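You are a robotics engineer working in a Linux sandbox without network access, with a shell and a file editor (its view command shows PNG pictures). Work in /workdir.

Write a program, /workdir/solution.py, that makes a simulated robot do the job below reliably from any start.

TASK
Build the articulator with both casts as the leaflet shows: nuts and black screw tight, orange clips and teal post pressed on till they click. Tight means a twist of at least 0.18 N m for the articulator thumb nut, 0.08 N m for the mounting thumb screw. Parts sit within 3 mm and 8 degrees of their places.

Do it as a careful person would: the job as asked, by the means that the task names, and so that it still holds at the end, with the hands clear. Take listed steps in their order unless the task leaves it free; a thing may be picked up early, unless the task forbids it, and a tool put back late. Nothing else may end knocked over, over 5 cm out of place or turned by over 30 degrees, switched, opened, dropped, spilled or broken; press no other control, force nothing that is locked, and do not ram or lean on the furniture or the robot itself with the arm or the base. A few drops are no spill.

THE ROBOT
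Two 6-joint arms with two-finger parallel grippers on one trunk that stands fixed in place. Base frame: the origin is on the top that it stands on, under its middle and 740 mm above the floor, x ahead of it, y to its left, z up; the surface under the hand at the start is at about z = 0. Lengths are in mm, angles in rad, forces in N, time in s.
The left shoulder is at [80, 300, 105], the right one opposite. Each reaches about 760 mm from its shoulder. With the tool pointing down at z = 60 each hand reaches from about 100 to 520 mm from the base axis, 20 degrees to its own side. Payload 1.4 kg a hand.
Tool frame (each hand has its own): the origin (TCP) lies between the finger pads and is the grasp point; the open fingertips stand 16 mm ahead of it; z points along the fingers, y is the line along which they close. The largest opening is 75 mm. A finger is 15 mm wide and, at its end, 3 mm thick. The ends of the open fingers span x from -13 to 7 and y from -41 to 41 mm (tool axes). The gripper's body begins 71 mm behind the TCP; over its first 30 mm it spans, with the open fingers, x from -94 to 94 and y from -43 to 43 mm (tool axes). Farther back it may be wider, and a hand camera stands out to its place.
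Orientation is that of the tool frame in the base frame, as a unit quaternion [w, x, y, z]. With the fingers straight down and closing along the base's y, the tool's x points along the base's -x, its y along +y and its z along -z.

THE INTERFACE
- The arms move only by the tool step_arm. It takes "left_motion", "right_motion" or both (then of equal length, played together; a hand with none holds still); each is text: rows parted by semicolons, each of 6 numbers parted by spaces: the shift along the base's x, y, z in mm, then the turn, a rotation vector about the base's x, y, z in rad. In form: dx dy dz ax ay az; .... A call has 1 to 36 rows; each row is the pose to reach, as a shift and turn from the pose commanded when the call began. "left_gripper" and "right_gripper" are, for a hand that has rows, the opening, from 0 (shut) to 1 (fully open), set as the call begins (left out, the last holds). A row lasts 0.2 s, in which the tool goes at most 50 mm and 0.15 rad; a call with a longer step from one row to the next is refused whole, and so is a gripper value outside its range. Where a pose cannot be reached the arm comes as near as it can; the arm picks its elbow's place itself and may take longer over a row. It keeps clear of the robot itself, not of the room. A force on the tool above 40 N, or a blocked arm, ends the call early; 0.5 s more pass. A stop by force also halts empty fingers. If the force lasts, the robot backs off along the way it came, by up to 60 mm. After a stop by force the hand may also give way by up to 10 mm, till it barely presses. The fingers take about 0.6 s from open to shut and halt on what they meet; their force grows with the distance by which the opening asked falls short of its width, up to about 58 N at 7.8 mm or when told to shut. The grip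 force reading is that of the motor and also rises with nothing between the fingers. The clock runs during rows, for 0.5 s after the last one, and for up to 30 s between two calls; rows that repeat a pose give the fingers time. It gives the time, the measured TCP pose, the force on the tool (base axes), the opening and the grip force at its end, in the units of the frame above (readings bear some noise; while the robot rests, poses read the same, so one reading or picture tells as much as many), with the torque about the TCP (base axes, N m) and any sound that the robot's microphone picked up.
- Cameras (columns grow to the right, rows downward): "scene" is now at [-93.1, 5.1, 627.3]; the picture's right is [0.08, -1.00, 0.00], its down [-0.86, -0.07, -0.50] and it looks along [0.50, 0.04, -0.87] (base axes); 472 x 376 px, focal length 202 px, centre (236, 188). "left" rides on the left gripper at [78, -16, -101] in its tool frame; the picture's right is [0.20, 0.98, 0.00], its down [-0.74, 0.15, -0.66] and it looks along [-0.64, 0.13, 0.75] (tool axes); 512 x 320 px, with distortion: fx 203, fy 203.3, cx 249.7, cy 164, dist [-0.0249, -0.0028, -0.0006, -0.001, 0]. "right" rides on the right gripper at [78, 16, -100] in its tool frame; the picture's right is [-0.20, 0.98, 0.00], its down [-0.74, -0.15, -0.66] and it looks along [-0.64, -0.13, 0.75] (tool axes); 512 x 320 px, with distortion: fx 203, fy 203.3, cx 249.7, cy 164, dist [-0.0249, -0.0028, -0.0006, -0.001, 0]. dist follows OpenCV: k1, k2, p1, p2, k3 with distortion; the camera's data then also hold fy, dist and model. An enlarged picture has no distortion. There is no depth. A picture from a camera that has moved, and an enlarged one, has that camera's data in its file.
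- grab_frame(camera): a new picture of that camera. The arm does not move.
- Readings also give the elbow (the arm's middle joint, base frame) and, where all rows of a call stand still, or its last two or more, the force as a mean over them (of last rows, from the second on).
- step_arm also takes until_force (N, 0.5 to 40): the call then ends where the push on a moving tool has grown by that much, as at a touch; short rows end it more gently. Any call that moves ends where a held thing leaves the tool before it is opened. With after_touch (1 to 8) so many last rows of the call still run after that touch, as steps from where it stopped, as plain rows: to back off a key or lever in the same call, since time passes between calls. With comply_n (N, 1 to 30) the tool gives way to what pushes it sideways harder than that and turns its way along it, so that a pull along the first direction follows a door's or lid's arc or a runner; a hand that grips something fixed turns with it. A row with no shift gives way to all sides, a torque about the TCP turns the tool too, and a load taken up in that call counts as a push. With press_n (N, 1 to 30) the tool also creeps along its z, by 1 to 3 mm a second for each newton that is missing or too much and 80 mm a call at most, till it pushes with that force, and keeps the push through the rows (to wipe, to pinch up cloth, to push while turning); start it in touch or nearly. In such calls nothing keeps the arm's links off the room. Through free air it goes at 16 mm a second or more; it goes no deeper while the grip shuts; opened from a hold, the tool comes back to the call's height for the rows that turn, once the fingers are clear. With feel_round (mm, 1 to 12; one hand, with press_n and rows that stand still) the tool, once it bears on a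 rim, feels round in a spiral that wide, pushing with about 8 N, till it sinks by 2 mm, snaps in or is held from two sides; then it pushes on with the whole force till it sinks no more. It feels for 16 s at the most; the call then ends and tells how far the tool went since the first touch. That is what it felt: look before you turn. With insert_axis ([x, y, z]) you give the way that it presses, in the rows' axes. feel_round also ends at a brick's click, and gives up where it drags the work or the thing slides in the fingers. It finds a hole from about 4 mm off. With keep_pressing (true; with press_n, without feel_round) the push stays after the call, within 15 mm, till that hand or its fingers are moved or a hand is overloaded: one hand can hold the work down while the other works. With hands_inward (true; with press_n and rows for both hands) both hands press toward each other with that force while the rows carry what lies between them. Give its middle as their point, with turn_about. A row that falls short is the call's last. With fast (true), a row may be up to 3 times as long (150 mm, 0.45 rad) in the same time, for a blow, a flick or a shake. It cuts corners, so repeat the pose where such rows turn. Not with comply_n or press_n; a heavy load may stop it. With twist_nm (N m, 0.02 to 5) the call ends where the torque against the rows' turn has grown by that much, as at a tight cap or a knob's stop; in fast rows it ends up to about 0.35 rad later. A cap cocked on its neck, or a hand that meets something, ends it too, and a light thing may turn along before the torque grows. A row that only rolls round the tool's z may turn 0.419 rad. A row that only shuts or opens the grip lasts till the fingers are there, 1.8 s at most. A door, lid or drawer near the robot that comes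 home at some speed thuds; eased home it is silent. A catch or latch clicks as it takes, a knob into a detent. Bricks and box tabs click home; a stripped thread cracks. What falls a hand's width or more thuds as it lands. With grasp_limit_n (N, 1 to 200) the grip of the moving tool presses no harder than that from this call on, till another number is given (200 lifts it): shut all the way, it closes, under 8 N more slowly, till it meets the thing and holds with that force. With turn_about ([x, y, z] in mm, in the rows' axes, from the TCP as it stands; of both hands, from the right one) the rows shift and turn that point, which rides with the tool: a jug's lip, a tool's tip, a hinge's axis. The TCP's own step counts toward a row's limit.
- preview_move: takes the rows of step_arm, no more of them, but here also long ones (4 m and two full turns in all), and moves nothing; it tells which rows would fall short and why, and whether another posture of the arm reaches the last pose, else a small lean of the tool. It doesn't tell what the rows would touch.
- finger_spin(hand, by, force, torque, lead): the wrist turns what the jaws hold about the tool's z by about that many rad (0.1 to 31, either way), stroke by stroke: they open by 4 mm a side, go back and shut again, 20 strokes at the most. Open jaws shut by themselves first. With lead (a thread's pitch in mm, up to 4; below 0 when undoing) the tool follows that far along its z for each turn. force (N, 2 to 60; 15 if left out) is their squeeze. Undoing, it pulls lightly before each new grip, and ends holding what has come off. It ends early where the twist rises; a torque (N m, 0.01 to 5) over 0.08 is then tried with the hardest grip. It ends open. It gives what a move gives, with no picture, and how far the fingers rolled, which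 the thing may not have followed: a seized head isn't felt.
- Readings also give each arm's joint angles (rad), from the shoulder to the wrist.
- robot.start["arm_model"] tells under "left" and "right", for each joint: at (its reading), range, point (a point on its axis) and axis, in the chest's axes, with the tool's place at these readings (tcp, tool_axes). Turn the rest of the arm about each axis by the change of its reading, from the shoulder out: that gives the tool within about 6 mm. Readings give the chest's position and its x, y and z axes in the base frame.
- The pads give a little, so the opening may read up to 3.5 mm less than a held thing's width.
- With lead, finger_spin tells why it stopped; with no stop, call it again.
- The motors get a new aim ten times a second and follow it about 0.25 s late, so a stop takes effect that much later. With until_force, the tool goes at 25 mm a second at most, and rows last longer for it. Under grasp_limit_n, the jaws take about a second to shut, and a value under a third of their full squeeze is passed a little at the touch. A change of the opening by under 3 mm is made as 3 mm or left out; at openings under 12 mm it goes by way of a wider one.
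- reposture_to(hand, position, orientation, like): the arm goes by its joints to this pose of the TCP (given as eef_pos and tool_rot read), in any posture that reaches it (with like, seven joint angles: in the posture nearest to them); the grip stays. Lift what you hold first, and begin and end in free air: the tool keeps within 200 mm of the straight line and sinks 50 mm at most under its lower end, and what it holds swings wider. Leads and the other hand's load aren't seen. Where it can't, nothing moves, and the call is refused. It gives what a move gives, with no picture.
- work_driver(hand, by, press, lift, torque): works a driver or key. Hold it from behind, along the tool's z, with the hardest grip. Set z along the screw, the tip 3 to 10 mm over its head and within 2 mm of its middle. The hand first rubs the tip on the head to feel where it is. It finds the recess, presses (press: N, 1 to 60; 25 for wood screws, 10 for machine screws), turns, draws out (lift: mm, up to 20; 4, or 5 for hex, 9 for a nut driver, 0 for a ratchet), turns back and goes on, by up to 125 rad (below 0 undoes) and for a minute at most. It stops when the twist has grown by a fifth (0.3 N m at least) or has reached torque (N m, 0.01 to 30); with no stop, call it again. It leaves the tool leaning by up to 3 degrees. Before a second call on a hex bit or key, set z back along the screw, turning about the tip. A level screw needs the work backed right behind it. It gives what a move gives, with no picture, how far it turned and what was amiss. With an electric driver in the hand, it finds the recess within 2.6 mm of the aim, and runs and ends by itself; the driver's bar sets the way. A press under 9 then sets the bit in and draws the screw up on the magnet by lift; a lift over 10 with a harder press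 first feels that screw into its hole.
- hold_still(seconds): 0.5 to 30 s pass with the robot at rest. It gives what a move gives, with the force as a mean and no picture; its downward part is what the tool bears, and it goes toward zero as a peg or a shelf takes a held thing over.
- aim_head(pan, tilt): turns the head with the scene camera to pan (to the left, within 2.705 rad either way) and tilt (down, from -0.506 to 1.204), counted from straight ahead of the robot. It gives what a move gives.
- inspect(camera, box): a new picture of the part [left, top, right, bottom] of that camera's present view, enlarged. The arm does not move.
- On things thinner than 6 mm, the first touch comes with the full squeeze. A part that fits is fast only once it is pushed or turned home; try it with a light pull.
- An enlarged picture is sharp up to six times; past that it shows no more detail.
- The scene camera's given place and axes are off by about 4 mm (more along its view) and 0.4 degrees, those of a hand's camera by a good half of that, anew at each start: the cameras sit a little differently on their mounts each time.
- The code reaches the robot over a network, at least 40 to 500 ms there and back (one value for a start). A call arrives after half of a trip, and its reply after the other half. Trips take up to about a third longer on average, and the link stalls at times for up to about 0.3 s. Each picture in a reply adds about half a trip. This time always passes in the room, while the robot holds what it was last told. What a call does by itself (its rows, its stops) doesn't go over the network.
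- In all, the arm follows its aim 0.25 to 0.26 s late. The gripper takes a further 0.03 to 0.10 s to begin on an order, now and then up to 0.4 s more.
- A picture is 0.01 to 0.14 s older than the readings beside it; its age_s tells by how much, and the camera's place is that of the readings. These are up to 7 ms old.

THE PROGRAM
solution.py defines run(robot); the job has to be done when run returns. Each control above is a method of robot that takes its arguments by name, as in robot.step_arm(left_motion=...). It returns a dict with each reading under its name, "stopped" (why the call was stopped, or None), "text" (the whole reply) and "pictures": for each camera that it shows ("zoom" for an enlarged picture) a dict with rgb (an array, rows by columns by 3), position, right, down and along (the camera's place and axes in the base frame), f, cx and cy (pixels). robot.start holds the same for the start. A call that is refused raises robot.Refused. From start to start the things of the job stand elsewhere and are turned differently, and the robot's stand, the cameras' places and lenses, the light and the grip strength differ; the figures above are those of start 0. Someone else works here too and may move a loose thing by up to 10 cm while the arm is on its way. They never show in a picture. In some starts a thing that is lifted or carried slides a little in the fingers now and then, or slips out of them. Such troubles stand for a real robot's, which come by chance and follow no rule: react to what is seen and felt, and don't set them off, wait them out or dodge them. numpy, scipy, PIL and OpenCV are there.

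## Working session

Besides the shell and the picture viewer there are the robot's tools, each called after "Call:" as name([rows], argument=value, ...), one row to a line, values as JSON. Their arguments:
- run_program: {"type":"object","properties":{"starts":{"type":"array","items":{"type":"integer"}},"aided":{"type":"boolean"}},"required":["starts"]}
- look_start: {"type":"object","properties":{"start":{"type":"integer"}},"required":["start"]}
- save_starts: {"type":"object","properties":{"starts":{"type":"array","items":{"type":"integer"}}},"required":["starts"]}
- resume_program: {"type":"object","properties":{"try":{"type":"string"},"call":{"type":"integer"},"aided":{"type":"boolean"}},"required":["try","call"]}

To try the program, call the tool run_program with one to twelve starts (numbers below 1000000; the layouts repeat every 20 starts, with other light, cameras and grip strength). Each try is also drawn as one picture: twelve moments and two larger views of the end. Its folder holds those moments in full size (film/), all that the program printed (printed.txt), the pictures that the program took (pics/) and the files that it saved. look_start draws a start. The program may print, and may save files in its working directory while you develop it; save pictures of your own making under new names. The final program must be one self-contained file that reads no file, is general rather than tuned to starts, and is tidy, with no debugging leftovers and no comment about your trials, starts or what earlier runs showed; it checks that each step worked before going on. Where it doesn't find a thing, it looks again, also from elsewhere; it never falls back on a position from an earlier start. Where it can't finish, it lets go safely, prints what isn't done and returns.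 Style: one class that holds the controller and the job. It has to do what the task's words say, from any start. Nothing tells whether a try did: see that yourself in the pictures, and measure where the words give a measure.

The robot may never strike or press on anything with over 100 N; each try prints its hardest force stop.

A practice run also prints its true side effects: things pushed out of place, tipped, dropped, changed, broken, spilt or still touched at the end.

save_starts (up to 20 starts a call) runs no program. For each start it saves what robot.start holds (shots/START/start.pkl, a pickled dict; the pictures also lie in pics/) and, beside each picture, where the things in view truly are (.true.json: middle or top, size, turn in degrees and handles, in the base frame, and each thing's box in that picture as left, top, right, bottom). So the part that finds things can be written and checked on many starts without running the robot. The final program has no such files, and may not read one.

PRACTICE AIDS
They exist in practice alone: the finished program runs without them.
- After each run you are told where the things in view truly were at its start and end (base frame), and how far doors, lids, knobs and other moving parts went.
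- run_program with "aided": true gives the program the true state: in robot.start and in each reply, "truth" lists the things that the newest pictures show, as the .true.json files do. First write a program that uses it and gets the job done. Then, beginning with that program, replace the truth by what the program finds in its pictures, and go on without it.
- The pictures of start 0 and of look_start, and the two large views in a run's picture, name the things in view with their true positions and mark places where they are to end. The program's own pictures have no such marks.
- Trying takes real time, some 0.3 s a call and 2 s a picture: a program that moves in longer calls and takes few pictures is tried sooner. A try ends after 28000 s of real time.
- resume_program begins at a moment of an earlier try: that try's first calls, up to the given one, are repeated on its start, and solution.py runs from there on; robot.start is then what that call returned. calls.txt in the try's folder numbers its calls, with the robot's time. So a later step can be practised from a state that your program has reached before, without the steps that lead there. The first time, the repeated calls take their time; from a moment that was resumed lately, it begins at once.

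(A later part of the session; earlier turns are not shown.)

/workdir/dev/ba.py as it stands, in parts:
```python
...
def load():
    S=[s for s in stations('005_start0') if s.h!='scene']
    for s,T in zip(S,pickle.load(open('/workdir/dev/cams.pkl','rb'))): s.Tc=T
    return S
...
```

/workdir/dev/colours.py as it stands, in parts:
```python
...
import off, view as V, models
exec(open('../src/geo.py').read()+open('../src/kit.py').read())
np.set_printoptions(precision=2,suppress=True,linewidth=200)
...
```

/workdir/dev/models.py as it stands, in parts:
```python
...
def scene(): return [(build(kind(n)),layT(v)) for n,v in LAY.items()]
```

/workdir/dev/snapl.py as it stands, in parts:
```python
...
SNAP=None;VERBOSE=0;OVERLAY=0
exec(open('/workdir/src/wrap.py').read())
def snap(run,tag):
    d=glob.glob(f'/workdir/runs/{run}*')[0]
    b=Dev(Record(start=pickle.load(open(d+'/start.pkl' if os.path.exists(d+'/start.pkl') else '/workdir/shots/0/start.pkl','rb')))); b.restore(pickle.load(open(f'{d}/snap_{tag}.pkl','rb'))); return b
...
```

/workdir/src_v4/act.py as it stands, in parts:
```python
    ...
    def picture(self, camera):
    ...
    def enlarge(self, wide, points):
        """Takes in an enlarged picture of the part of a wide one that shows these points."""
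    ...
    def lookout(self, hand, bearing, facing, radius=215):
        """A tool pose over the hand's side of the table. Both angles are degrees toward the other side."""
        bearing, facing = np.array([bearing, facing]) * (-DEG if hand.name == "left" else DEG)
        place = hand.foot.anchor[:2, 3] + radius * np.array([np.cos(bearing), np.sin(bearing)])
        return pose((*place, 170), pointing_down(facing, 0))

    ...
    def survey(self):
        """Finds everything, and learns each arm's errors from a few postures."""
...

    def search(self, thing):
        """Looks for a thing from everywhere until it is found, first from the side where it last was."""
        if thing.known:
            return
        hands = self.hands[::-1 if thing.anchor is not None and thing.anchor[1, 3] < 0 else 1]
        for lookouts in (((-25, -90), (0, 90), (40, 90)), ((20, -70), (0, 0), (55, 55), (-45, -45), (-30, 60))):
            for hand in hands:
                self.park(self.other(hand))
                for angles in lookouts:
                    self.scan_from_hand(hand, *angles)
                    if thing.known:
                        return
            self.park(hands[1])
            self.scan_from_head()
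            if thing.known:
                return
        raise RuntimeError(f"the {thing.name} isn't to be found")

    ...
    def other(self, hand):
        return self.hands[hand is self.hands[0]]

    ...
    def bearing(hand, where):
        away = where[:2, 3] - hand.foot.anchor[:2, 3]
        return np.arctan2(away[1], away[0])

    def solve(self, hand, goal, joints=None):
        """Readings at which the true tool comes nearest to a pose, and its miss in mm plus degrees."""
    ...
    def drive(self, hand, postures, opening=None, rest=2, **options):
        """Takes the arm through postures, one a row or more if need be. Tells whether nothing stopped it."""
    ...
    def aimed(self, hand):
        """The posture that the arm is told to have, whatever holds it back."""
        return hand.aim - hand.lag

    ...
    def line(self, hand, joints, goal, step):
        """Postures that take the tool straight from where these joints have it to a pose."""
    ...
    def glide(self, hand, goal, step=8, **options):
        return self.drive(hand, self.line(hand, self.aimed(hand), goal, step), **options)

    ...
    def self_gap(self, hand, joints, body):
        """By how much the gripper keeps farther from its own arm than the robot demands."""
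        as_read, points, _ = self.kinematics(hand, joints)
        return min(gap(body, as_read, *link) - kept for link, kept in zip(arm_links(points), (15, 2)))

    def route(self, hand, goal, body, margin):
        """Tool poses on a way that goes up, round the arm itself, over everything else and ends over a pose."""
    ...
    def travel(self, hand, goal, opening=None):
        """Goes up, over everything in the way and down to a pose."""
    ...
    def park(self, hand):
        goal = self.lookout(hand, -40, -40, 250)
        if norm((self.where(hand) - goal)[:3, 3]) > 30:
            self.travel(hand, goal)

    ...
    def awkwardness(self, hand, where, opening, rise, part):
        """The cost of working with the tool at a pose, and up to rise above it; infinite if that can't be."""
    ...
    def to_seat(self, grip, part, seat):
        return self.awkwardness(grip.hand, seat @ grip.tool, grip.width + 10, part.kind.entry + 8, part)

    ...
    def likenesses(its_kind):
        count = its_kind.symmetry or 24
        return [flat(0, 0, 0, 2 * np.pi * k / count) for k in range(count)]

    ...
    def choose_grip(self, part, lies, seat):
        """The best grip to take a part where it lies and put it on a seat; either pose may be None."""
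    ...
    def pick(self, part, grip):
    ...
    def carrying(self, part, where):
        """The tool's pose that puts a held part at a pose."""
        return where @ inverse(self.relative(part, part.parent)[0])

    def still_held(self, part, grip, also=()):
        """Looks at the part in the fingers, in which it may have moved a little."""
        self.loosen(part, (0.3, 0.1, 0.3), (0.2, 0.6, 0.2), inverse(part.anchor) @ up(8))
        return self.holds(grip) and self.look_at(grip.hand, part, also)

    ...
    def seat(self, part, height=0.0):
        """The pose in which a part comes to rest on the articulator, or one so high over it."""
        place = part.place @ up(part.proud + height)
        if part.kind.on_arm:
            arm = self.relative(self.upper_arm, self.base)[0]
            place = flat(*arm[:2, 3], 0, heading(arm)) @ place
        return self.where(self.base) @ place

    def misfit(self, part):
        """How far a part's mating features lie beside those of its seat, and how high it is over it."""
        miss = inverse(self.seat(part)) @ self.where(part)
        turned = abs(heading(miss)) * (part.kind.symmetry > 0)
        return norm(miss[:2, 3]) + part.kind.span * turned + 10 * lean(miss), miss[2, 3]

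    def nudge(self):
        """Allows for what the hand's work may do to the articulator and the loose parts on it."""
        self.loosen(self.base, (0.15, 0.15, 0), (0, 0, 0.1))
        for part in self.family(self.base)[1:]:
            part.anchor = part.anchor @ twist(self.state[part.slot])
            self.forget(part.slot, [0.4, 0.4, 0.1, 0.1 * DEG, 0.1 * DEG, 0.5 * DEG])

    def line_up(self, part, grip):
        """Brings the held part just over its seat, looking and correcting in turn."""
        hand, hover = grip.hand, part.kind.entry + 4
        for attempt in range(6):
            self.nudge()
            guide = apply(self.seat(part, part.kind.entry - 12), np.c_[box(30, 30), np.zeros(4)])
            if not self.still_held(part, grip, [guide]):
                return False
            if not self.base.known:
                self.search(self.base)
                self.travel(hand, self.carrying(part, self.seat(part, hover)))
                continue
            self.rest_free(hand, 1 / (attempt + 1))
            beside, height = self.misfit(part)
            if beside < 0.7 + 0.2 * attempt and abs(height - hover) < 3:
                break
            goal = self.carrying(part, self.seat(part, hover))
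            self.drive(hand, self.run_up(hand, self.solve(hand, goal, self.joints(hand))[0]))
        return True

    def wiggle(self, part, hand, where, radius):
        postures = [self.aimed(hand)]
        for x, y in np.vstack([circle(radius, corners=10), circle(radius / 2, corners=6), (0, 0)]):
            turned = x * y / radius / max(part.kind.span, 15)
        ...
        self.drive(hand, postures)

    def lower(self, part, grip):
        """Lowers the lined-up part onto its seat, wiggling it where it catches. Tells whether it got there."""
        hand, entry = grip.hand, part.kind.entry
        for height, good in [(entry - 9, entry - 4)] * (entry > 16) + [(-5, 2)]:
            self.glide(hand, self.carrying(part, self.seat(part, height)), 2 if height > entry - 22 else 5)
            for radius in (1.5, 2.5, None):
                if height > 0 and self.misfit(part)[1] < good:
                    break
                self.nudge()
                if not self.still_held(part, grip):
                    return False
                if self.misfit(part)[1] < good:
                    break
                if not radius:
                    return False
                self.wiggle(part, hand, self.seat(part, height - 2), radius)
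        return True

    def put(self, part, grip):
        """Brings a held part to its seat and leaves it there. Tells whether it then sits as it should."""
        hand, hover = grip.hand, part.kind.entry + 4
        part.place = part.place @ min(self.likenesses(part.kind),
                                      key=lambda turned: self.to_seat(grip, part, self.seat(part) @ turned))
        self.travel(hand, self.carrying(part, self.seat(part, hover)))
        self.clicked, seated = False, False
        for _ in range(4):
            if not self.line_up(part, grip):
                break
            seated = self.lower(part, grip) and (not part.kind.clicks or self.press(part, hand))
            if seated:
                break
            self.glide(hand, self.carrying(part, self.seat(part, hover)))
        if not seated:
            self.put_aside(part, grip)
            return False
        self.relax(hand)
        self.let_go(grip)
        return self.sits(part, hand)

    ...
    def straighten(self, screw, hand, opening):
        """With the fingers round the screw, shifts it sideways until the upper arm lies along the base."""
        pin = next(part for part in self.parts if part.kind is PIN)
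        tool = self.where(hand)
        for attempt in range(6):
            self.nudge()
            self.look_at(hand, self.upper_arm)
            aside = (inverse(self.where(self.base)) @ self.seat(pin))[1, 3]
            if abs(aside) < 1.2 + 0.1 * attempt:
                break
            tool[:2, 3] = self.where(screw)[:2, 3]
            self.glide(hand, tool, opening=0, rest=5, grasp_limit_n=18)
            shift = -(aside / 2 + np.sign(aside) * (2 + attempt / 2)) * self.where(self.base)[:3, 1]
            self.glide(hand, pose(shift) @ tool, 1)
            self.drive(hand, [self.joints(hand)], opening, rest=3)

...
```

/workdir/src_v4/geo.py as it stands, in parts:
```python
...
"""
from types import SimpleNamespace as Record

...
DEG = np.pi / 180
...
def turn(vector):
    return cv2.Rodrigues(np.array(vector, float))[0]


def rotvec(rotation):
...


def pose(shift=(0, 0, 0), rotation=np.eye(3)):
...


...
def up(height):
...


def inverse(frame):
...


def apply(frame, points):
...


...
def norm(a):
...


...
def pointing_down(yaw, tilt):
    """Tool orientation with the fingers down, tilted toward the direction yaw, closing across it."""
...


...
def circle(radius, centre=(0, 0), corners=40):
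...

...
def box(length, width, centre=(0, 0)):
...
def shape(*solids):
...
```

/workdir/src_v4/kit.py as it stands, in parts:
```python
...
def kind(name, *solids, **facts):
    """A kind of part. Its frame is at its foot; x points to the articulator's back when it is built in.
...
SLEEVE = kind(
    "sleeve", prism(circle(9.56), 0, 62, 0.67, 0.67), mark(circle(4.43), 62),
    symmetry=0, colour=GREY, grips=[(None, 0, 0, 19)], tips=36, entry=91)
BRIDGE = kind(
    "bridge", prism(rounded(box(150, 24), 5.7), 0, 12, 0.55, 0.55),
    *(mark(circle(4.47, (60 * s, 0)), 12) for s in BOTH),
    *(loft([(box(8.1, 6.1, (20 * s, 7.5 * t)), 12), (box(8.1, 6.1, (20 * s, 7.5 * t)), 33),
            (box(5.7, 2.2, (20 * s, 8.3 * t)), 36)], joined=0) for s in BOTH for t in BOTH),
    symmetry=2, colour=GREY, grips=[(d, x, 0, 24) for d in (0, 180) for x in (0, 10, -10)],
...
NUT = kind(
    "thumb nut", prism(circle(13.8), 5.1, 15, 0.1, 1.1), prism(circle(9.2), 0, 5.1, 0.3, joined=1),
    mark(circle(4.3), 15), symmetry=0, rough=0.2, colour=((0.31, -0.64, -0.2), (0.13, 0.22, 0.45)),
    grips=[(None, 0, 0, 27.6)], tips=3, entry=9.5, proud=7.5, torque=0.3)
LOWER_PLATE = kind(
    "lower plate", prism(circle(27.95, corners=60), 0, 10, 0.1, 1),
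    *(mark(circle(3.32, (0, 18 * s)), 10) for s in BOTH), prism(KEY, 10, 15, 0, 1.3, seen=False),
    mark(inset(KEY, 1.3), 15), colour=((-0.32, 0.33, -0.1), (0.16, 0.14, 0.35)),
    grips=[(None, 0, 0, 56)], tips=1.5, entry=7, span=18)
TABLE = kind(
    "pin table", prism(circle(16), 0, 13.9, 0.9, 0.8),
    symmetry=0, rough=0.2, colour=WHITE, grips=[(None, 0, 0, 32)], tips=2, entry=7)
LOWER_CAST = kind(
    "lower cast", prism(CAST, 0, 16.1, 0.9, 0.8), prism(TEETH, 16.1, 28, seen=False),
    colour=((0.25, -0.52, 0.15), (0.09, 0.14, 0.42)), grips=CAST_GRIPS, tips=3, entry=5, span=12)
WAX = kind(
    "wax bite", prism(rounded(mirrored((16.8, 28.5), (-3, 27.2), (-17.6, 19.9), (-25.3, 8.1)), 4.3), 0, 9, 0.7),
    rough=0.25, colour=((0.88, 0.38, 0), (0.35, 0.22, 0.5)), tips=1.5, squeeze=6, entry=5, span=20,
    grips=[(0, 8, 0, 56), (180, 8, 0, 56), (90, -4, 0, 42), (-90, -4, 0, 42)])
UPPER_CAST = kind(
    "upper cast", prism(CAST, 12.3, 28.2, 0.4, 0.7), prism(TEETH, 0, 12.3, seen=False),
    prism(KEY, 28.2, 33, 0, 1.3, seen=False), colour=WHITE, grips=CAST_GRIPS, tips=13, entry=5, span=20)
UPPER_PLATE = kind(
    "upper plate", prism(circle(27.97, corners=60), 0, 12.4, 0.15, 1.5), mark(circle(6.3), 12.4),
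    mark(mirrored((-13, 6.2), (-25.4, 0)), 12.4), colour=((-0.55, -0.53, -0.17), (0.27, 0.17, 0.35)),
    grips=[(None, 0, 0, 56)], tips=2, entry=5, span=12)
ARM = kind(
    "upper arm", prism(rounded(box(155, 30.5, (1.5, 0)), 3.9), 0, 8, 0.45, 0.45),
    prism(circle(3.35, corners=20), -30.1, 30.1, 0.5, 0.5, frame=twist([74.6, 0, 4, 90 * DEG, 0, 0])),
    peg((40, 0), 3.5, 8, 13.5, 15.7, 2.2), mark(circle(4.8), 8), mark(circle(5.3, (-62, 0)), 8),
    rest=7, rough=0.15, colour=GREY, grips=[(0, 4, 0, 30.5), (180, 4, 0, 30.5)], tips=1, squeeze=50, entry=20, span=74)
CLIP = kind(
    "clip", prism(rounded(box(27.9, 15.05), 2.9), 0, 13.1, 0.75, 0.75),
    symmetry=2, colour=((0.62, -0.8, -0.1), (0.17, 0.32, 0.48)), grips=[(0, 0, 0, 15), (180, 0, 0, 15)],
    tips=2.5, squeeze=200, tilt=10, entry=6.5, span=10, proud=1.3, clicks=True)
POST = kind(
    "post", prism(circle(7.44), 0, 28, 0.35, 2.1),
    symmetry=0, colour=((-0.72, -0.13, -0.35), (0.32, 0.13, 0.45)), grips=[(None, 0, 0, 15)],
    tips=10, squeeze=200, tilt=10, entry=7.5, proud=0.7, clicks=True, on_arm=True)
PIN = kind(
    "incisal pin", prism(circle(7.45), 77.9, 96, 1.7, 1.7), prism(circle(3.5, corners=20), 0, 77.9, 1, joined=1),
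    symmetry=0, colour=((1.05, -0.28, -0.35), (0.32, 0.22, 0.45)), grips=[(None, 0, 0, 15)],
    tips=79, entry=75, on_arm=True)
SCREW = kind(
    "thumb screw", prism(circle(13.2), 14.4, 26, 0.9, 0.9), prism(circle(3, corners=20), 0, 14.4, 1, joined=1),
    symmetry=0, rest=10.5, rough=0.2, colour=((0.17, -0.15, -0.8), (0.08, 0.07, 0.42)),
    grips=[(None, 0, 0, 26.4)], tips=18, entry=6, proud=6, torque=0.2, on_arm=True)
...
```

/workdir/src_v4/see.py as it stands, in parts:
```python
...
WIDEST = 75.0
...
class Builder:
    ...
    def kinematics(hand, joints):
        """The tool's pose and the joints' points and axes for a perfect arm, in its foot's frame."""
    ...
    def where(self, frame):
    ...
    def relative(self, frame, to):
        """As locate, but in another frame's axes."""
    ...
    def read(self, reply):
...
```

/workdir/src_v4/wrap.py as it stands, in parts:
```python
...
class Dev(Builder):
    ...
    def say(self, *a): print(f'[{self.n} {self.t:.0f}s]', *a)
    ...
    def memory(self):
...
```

View /tmp/m.png

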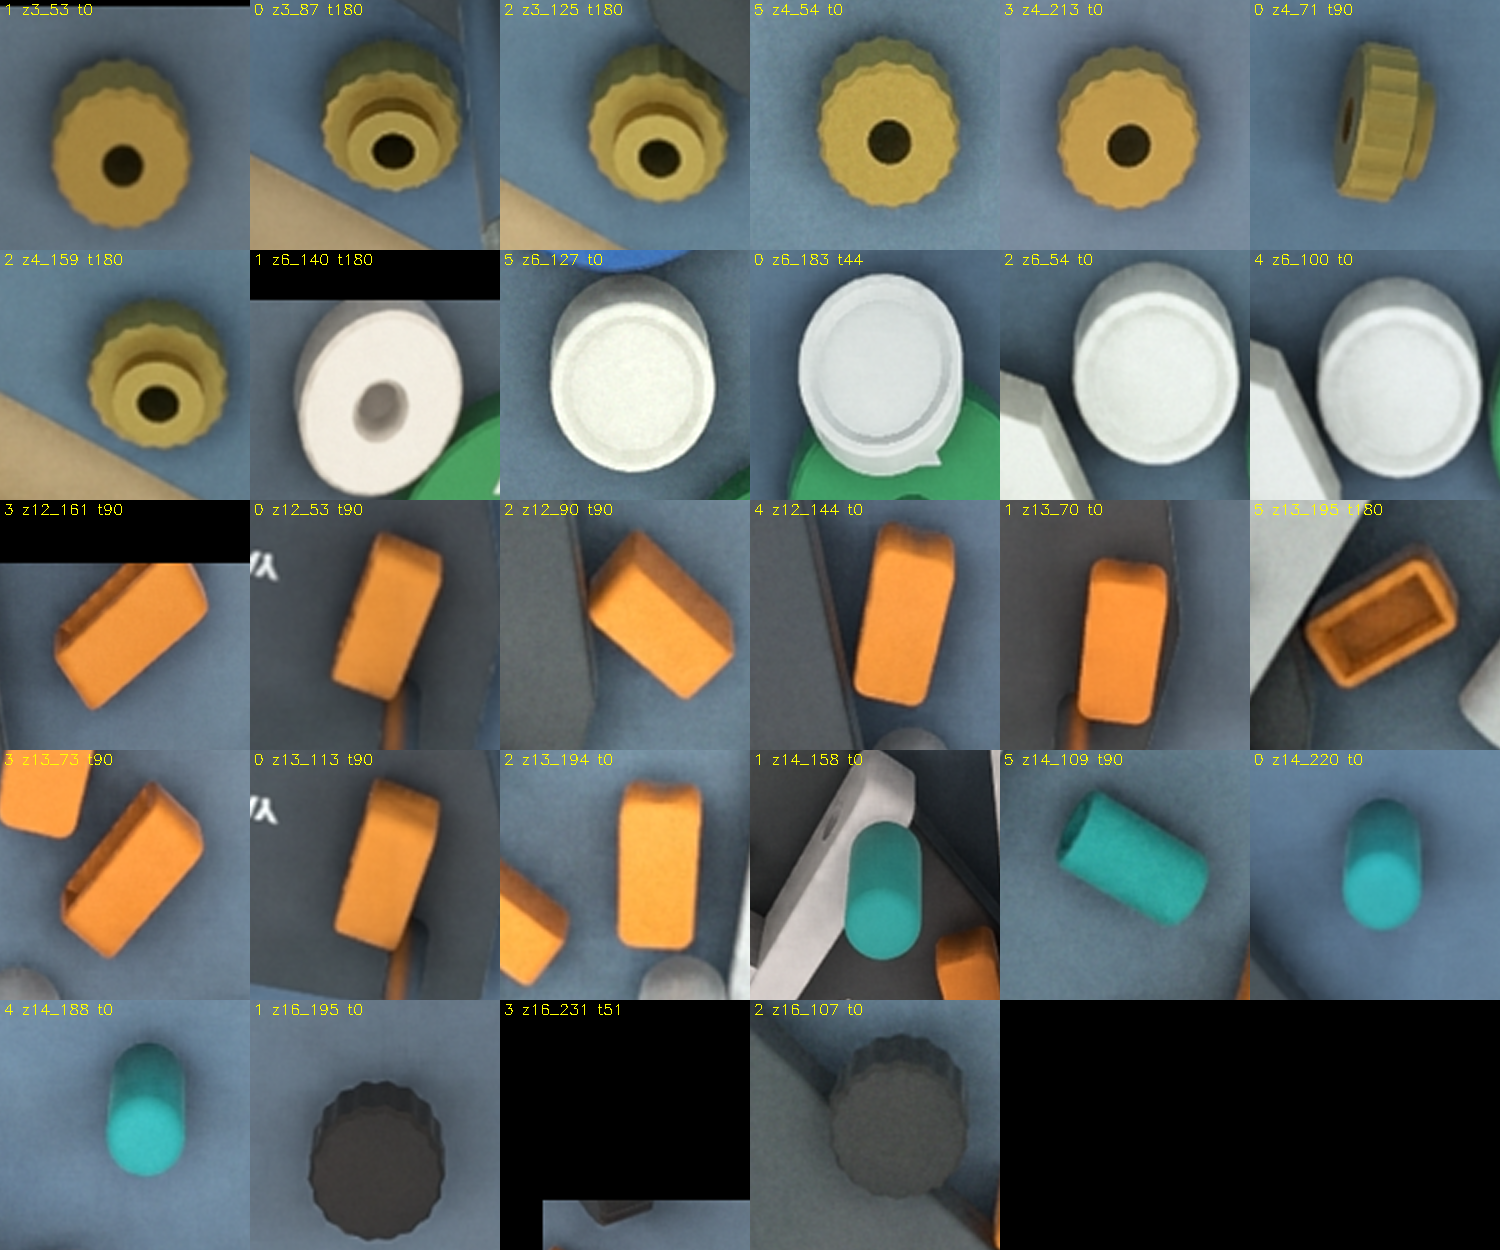

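```bash
cd /workdir && python3 - <<'EOF'
import re
p='src/act.py'; s=open(p).read()
def rep(a,b,c=1):
    global s
    assert s.count(a)>=1,a
    s=s.replace(a,b) if c==0 else s.replace(a,b,c)
rep('''        """The pose in which a part comes to rest on the articulator, or one so high over it."""
        place = part.place @ up(part.proud + height)
        if part.kind.on_arm:
''','''        """The pose in which a part comes to rest on the articulator, or one so high over it. What goes onto
        the upper arm follows the arm's play, unless it is so far through that it leads the arm."""
        place = part.place @ up(part.proud + height)
        if part.kind.on_arm and height > part.kind.entry - 20:
''')
rep('''    def misfit(self, part):
        """How far a part's mating features lie beside those of its seat, and how high it is over it."""
        miss = inverse(self.seat(part)) @ self.where(part)
''','''    def misfit(self, part, height=0.0):
        """How far a part's mating features lie beside and above where they would be so high over its seat."""
        miss = inverse(self.seat(part, height)) @ self.where(part)
''')
rep('''    def line_up(self, part, grip):
        """Brings the held part just over its seat, looking and correcting in turn."""
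        hand, hover = grip.hand, part.kind.entry + 4
''','''    def line_up(self, part, grip, hover):
        """Brings the held part to hover so high over its seat, looking and correcting in turn."""
        hand = grip.hand
''')
rep("self.seat(part, part.kind.entry - 12), np.c_[box(30, 30)","self.seat(part, hover - 16), np.c_[box(30, 30)")
rep('''            beside, height = self.misfit(part)
            if beside < 0.7 + 0.2 * attempt and abs(height - hover) < 3:''','''            beside, above = self.misfit(part, hover)
            if beside < 0.7 + 0.2 * attempt and abs(above) < 3:''')
a=s.index("    def lower(self, part, grip):"); b=s.index("    def put(self, part, grip):")
s=s[:a]+'''    def sink(self, part, grip, height, enough):
        """Lowers the held part to a height over its seat, wiggling it where it catches. Tells whether it got
        low enough."""
        hand = grip.hand
        self.glide(hand, self.carrying(part, self.seat(part, height)), 2 if height > part.kind.entry - 22 else 5)
        for radius in (1.5, 2.5, None):
            self.nudge()
            if not self.still_held(part, grip):
                return False
            if self.misfit(part, enough)[1] < 0:
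                return True
            if radius:
                self.wiggle(part, hand, self.seat(part, height - 2), radius)
        return False

    def lower(self, part, grip):
        """Lowers the lined-up part onto its seat. Tells whether it got there."""
        entry = part.kind.entry
        if entry > 16 and not self.sink(part, grip, entry - 9, entry - 4):
            return False
        if part.kind is PIN and not (self.sink(part, grip, 8, 16) and self.line_up(part, grip, 5)):
            return False
        return self.sink(part, grip, -5, 2)

'''+s[b:]
rep("if not self.line_up(part, grip):\n                break","if not self.line_up(part, grip, hover):\n                break")
rep('''        beside, height = self.misfit(part)
        if beside > 3 + part.kind.span / 40 or height > 2.4:''','''        beside, above = self.misfit(part)
        if beside > 3 + part.kind.span / 40 + (part.kind is PIN) or above > 2.4:''')
rep('''        pin = next(part for part in self.parts if part.kind is PIN)
        tool = self.where(hand)''','''        tool = self.where(hand)''')
rep("aside = (inverse(self.where(self.base)) @ self.seat(pin))[1, 3]","aside = apply(self.relative(self.upper_arm, self.base)[0], [-62, 0, 0])[1]")
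open(p,'w').write(s)
p='src/wrap.py'; s=open(p).read()
rep('''    def misfit(self, part):
        r = super().misfit(part); T = self.where(part); place = self.seat(part)''','''    def misfit(self, part, height=0.):
        r = super().misfit(part, height); T = self.where(part); place = self.seat(part, height) @ up(-height)''')
open(p,'w').write(s)
EOF
python3 - <<'EOF'
import json,glob
for f in sorted(glob.glob('/workdir/shots/*/pics/*scene.true.json'))[:20]:
    print([(t['centre'][:2],t['size'],t['yaw'],t['tilt']) for t in json.load(open(f))['things'] if 'articulator leaflet' in t['name']],end=' ')
EOF
python3 dev/mont.py /tmp/m.png 2 1.3 runs/028_start0/film/11_*.png runs/028_start3/film/11_*.png
```

```text
[([519.0, -239.0], [420.0, 193.0, 265.0], -93.0, 0)] [([546.0, -225.0], [420.0, 193.0, 265.0], -82.0, 0)] [] [] [([539.0, -244.0], [420.0, 193.0, 265.0], -82.0, 0)] [([545.0, -216.0], [420.0, 193.0, 265.0], -98.0, 0)] [] [] [([543.0, -234.0], [420.0, 193.0, 265.0], -94.0, 0)] [([516.0, -268.0], [420.0, 193.0, 265.0], -94.0, 0)] [([514.0, -208.0], [420.0, 193.0, 265.0], -90.0, 0)] [] [] [] [([530.0, -228.0], [420.0, 193.0, 265.0], -98.0, 0)] [([518.0, -258.0], [420.0, 193.0, 265.0], -87.0, 0)] [] [([553.0, -202.0], [420.0, 193.0, 265.0], -87.0, 0)] [([526.0, -231.0], [420.0, 193.0, 265.0], -94.0, 0)] [] 
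```

View /tmp/m.png

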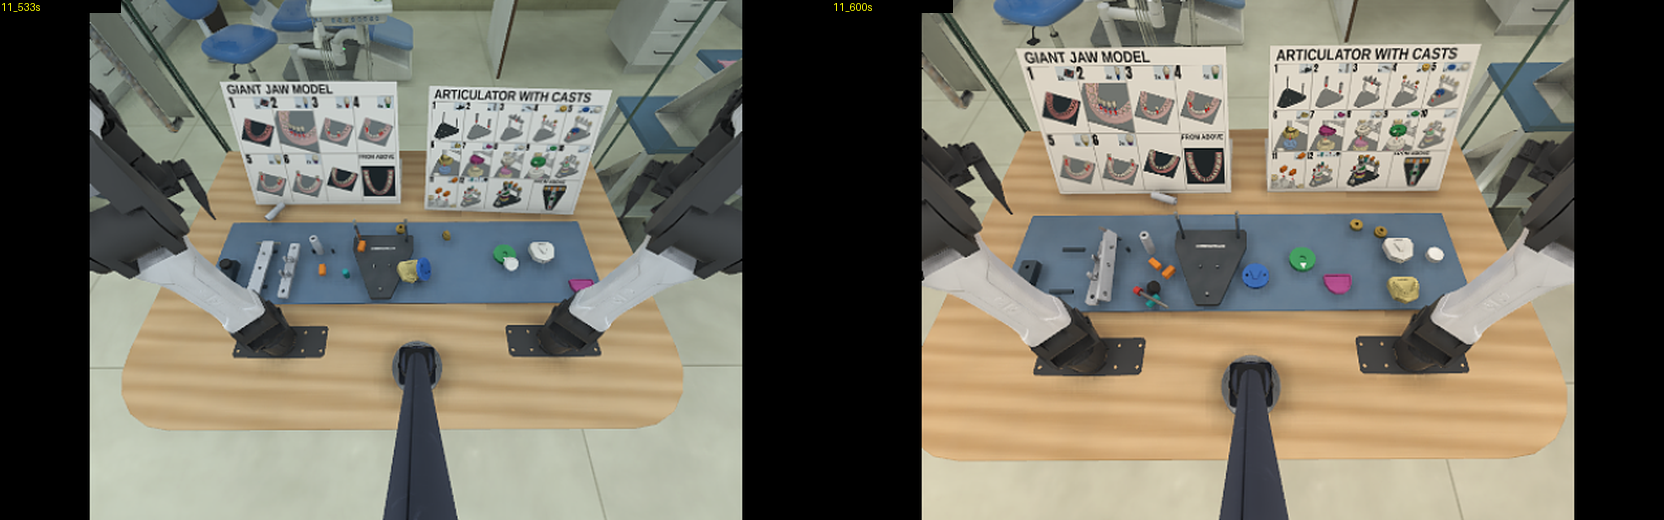

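```bash
cd /workdir && python3 - <<'EOF'
p='src/act.py'; s=open(p).read()
a='''    def search(self, thing):'''
s=s.replace(a,'''    def viewpoint(self, hand, point, side, part):
        """The cost and the tool's pose of the best look at a point from the arm's side (0), or from its left or
        right (1, -1), with the fingers out of the line of sight."""
        best = np.inf, None
        for distance, tilt, degrees in product((85, 125, 170), (15, 0, 30), (100, 75, 50)):
            rotation = pointing_down(self.bearing(hand, pose(point)) + side * degrees * DEG, tilt * DEG)
            where = pose(point - rotation @ [13, 0, distance], rotation)
            cost = (distance - 85 + abs(tilt - 15) + 100 - degrees) / 5
            if cost < best[0]:
                cost += self.awkwardness(hand, where, WIDEST, 0, part)
                best = min(best, (cost, where), key=lambda option: option[0])
        return best

'''+a,1)
open(p,'w').write(s)
p='src/geo.py'; s=open(p).read()
s=s.replace('from types import','from itertools import product\nfrom types import',1); open(p,'w').write(s)
EOF
cat > src/x_drop.py <<'EOF'

def keep(b, view, tag):
    pickle.dump(dict(b.memory(), view={k: v.name if k == 'camera' else {} if k in ('hits', 'gradients') else np.uint8(v) if k == 'rgb' else v for k, v in vars(view).items() if k != 'image'}, truth=b.log[-1][2].get('truth')), open(f'snap_{tag}{b.n}.pkl', 'wb'))
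def previews(b, rng):
    out = []
    for hand in b.hands:
        b.travel(hand, b.lookout(hand, 0, 0, 260), WIDEST if hand.name == 'left' else 30)
        n = 0
        while n < 90:
            br = rng.uniform(-50, 50) * DEG; r = rng.uniform(60, 230)
            p = np.r_[hand.foot.anchor[:2, 3] + r * np.array([np.cos(br), np.sin(br)]), rng.uniform(25, 130)]
            T = pose(p, pointing_down(br + rng.uniform(-110, 110) * DEG, rng.choice([0, 0, 10, 25, 40]) * DEG))
            j, miss = b.solve(hand, T)
            if miss > .3: continue
            g = b.self_gap(hand, j, hand.body)
            if not -22 < g < 8: continue
            n += 1
            origin = b.kinematics(hand, hand.aim)[0]; W = b.kinematics(hand, j)[0]
            row = np.r_[W[:3, 3] - origin[:3, 3], rotvec(W @ inverse(origin))]
            first = row + np.r_[110 * np.cos(br), 110 * np.sin(br), 30, 0, 0, 0]
            r = b.robot.preview_move(**{hand.name + '_motion': '; '.join(' '.join(f'{v:.4f}' for v in w) for w in (first, row))}); b.n += 1
            out.append((hand.name, hand.width, j, g, r['text']))
        b.park(hand)
    pickle.dump(out, open('previews.pkl', 'wb'))
def experiment(b):
    rng = np.random.default_rng(int(b.robot.start['pictures']['scene']['rgb'].sum()))
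    b.survey()
    try: previews(b, rng)
    except Exception: print(traceback.format_exc()[-600:])
    for k in (POST, PIN, SCREW): k.on_arm = False
    w = np.array([3, 3, 3, 2, 2, 1.5, 2, 1, 1, 1.5, 1, 3, 2, 2, 4, 4, 4.]); order = rng.choice(17, 9, False, w / w.sum())
    for i in order:
        part = b.parts[i]
        try:
            if not part.known: continue
            grip = b.choose_grip(part, b.where(part), b.seat(part))
            if grip.cost == np.inf: grip = b.choose_grip(part, b.where(part), None)
            if grip.cost == np.inf or not b.pick(part, grip): continue
            hand = grip.hand
            part.place = part.place @ min(b.likenesses(part.kind), key=lambda t: b.to_seat(grip, part, b.seat(part) @ t))
            st = b.route(hand, b.carrying(part, b.seat(part, part.kind.entry + 4)), hand.body, 12)
            n = int(rng.uniform(0.15, 0.8) * len(st))
            b.glide(hand, st[0], 12, rest=1)
            postures = [b.aimed(hand)]
            for w in st[1:n + 1]: postures += b.line(hand, postures[-1], w, 35)
            if b.drive(hand, postures):
                at = b.where(part)
                postures = [b.aimed(hand)]
                for w in st[n + 1:n + 3]: postures += b.line(hand, postures[-1], w, 35)
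                b.drive(hand, postures[1:], grip.width + 6)
            else: at = b.where(part)
            hand.held = None; part.parent, part.anchor, part.known = None, None, False
            point = np.r_[at[:2, 3], 18]; r = norm(part.kind.shape.high - part.kind.shape.low) / 2
            for attempt in range(2):
                plans = [(h, [b.viewpoint(h, point, s, part) for s in (1, 0, -1)]) for h in b.hands]
                hand, plan = min(plans, key=lambda p: sum(min(c, 60) for c, _ in p[1]))
                b.say('plan', hand.name, [round(c, 1) for c, _ in plan]); b.park(b.other(hand)); tr = []
                for c, T in plan:
                    if T is None: continue
                    b.travel(hand, T, WIDEST)
                    wide = b.picture(hand.camera); keep(b, wide, f'w{i}_{attempt}_')
                    T = b.log[-1][2].get('truth', []); tr += [(t.get('centre'), t.get('tilt')) for t in (T['things'] if isinstance(T, dict) else T) if WORD[part.kind.name] in t.get('name', '')]
                    keep(b, b.enlarge(wide, point + np.c_[circle(r + 45, corners=8), np.zeros(8)]), f'z{i}_{attempt}_')
                tr = [t for t in tr if all(norm(np.array(t[0][:2]) - b.where(o)[:2, 3]) > 8 for o in b.parts if o.kind is part.kind and o.known)]
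                tr = sorted(tr, key=lambda t: norm(np.array(t[0][:2]) - point[:2]))[:1]
                b.say('DROP', part.name, np.r_[point[:2], at[2, 3]].round(), tr)
                if not tr or norm(np.array(tr[0][0][:2]) - point[:2]) < 40: break
                point = np.r_[tr[0][0][:2] + rng.normal(size=2) * 6, 18]
        except RuntimeError as e: b.say('trouble', e)
    for hand in b.hands: b.park(hand)
    wide = b.picture(b.head)
    for y in (120, -120, -360, 360):
        keep(b, b.enlarge(wide, apply(b.where(b.mat), np.c_[box(330, 320, (0, y)), np.full(4, 20)])), 'h')
    import io
    print('.' * 1500)
WORD = dict(zip([k.name for k in (SLEEVE,BRIDGE,NUT,LOWER_PLATE,TABLE,LOWER_CAST,WAX,UPPER_CAST,UPPER_PLATE,ARM,CLIP,POST,PIN,SCREW)],'sleeve,bridge,thumb nut,lower mounting,pin table,lower study,wax,upper study,upper mounting,upper arm,clip,post,incisal,screw'.split(',')))
EOF
sed -i "s/print('.' \* 1500)/print(' ' * 2500)/" src/x_drop.py; python3 dev/make.py --exp x_drop
cat > /tmp/t.py <<'EOF'
exec(open('/workdir/dev/snapl.py').read())
b=snap('027_start28','7')
for p in ([190,261,18],[433,206,18],[300,0,18],[330,-170,18],[200,-320,18],[160,120,18]):
    t=time.time(); print(p,[[round(b.viewpoint(h,np.array(p,float),s,b.parts[7])[0],1) for s in (1,0,-1)] for h in b.hands],round(time.time()-t,1))
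EOF
python3 /tmp/t.py
```

```text
[190, 261, 18] [[np.float64(6.3), np.float64(3.9), np.float64(6.7)], [inf, inf, inf]] 0.1
[433, 206, 18] [[np.float64(27.2), np.float64(11.9), inf], [inf, inf, inf]] 0.9
[300, 0, 18] [[np.float64(5.4), np.float64(9.3), np.float64(5.4)], [np.float64(10.1), np.float64(1.1), np.float64(10.5)]] 0.2
[330, -170, 18] [[np.float64(15.5), np.float64(5.1), np.float64(15.5)], [np.float64(3.2), np.float64(0.7), np.float64(4.4)]] 0.4
[200, -320, 18] [[inf, inf, inf], [np.float64(6.3), np.float64(3.6), np.float64(6.9)]] 0.1
[160, 120, 18] [[np.float64(2.7), np.float64(0.3), np.float64(3.3)], [np.float64(12.8), np.float64(4.3), inf]] 0.1
```

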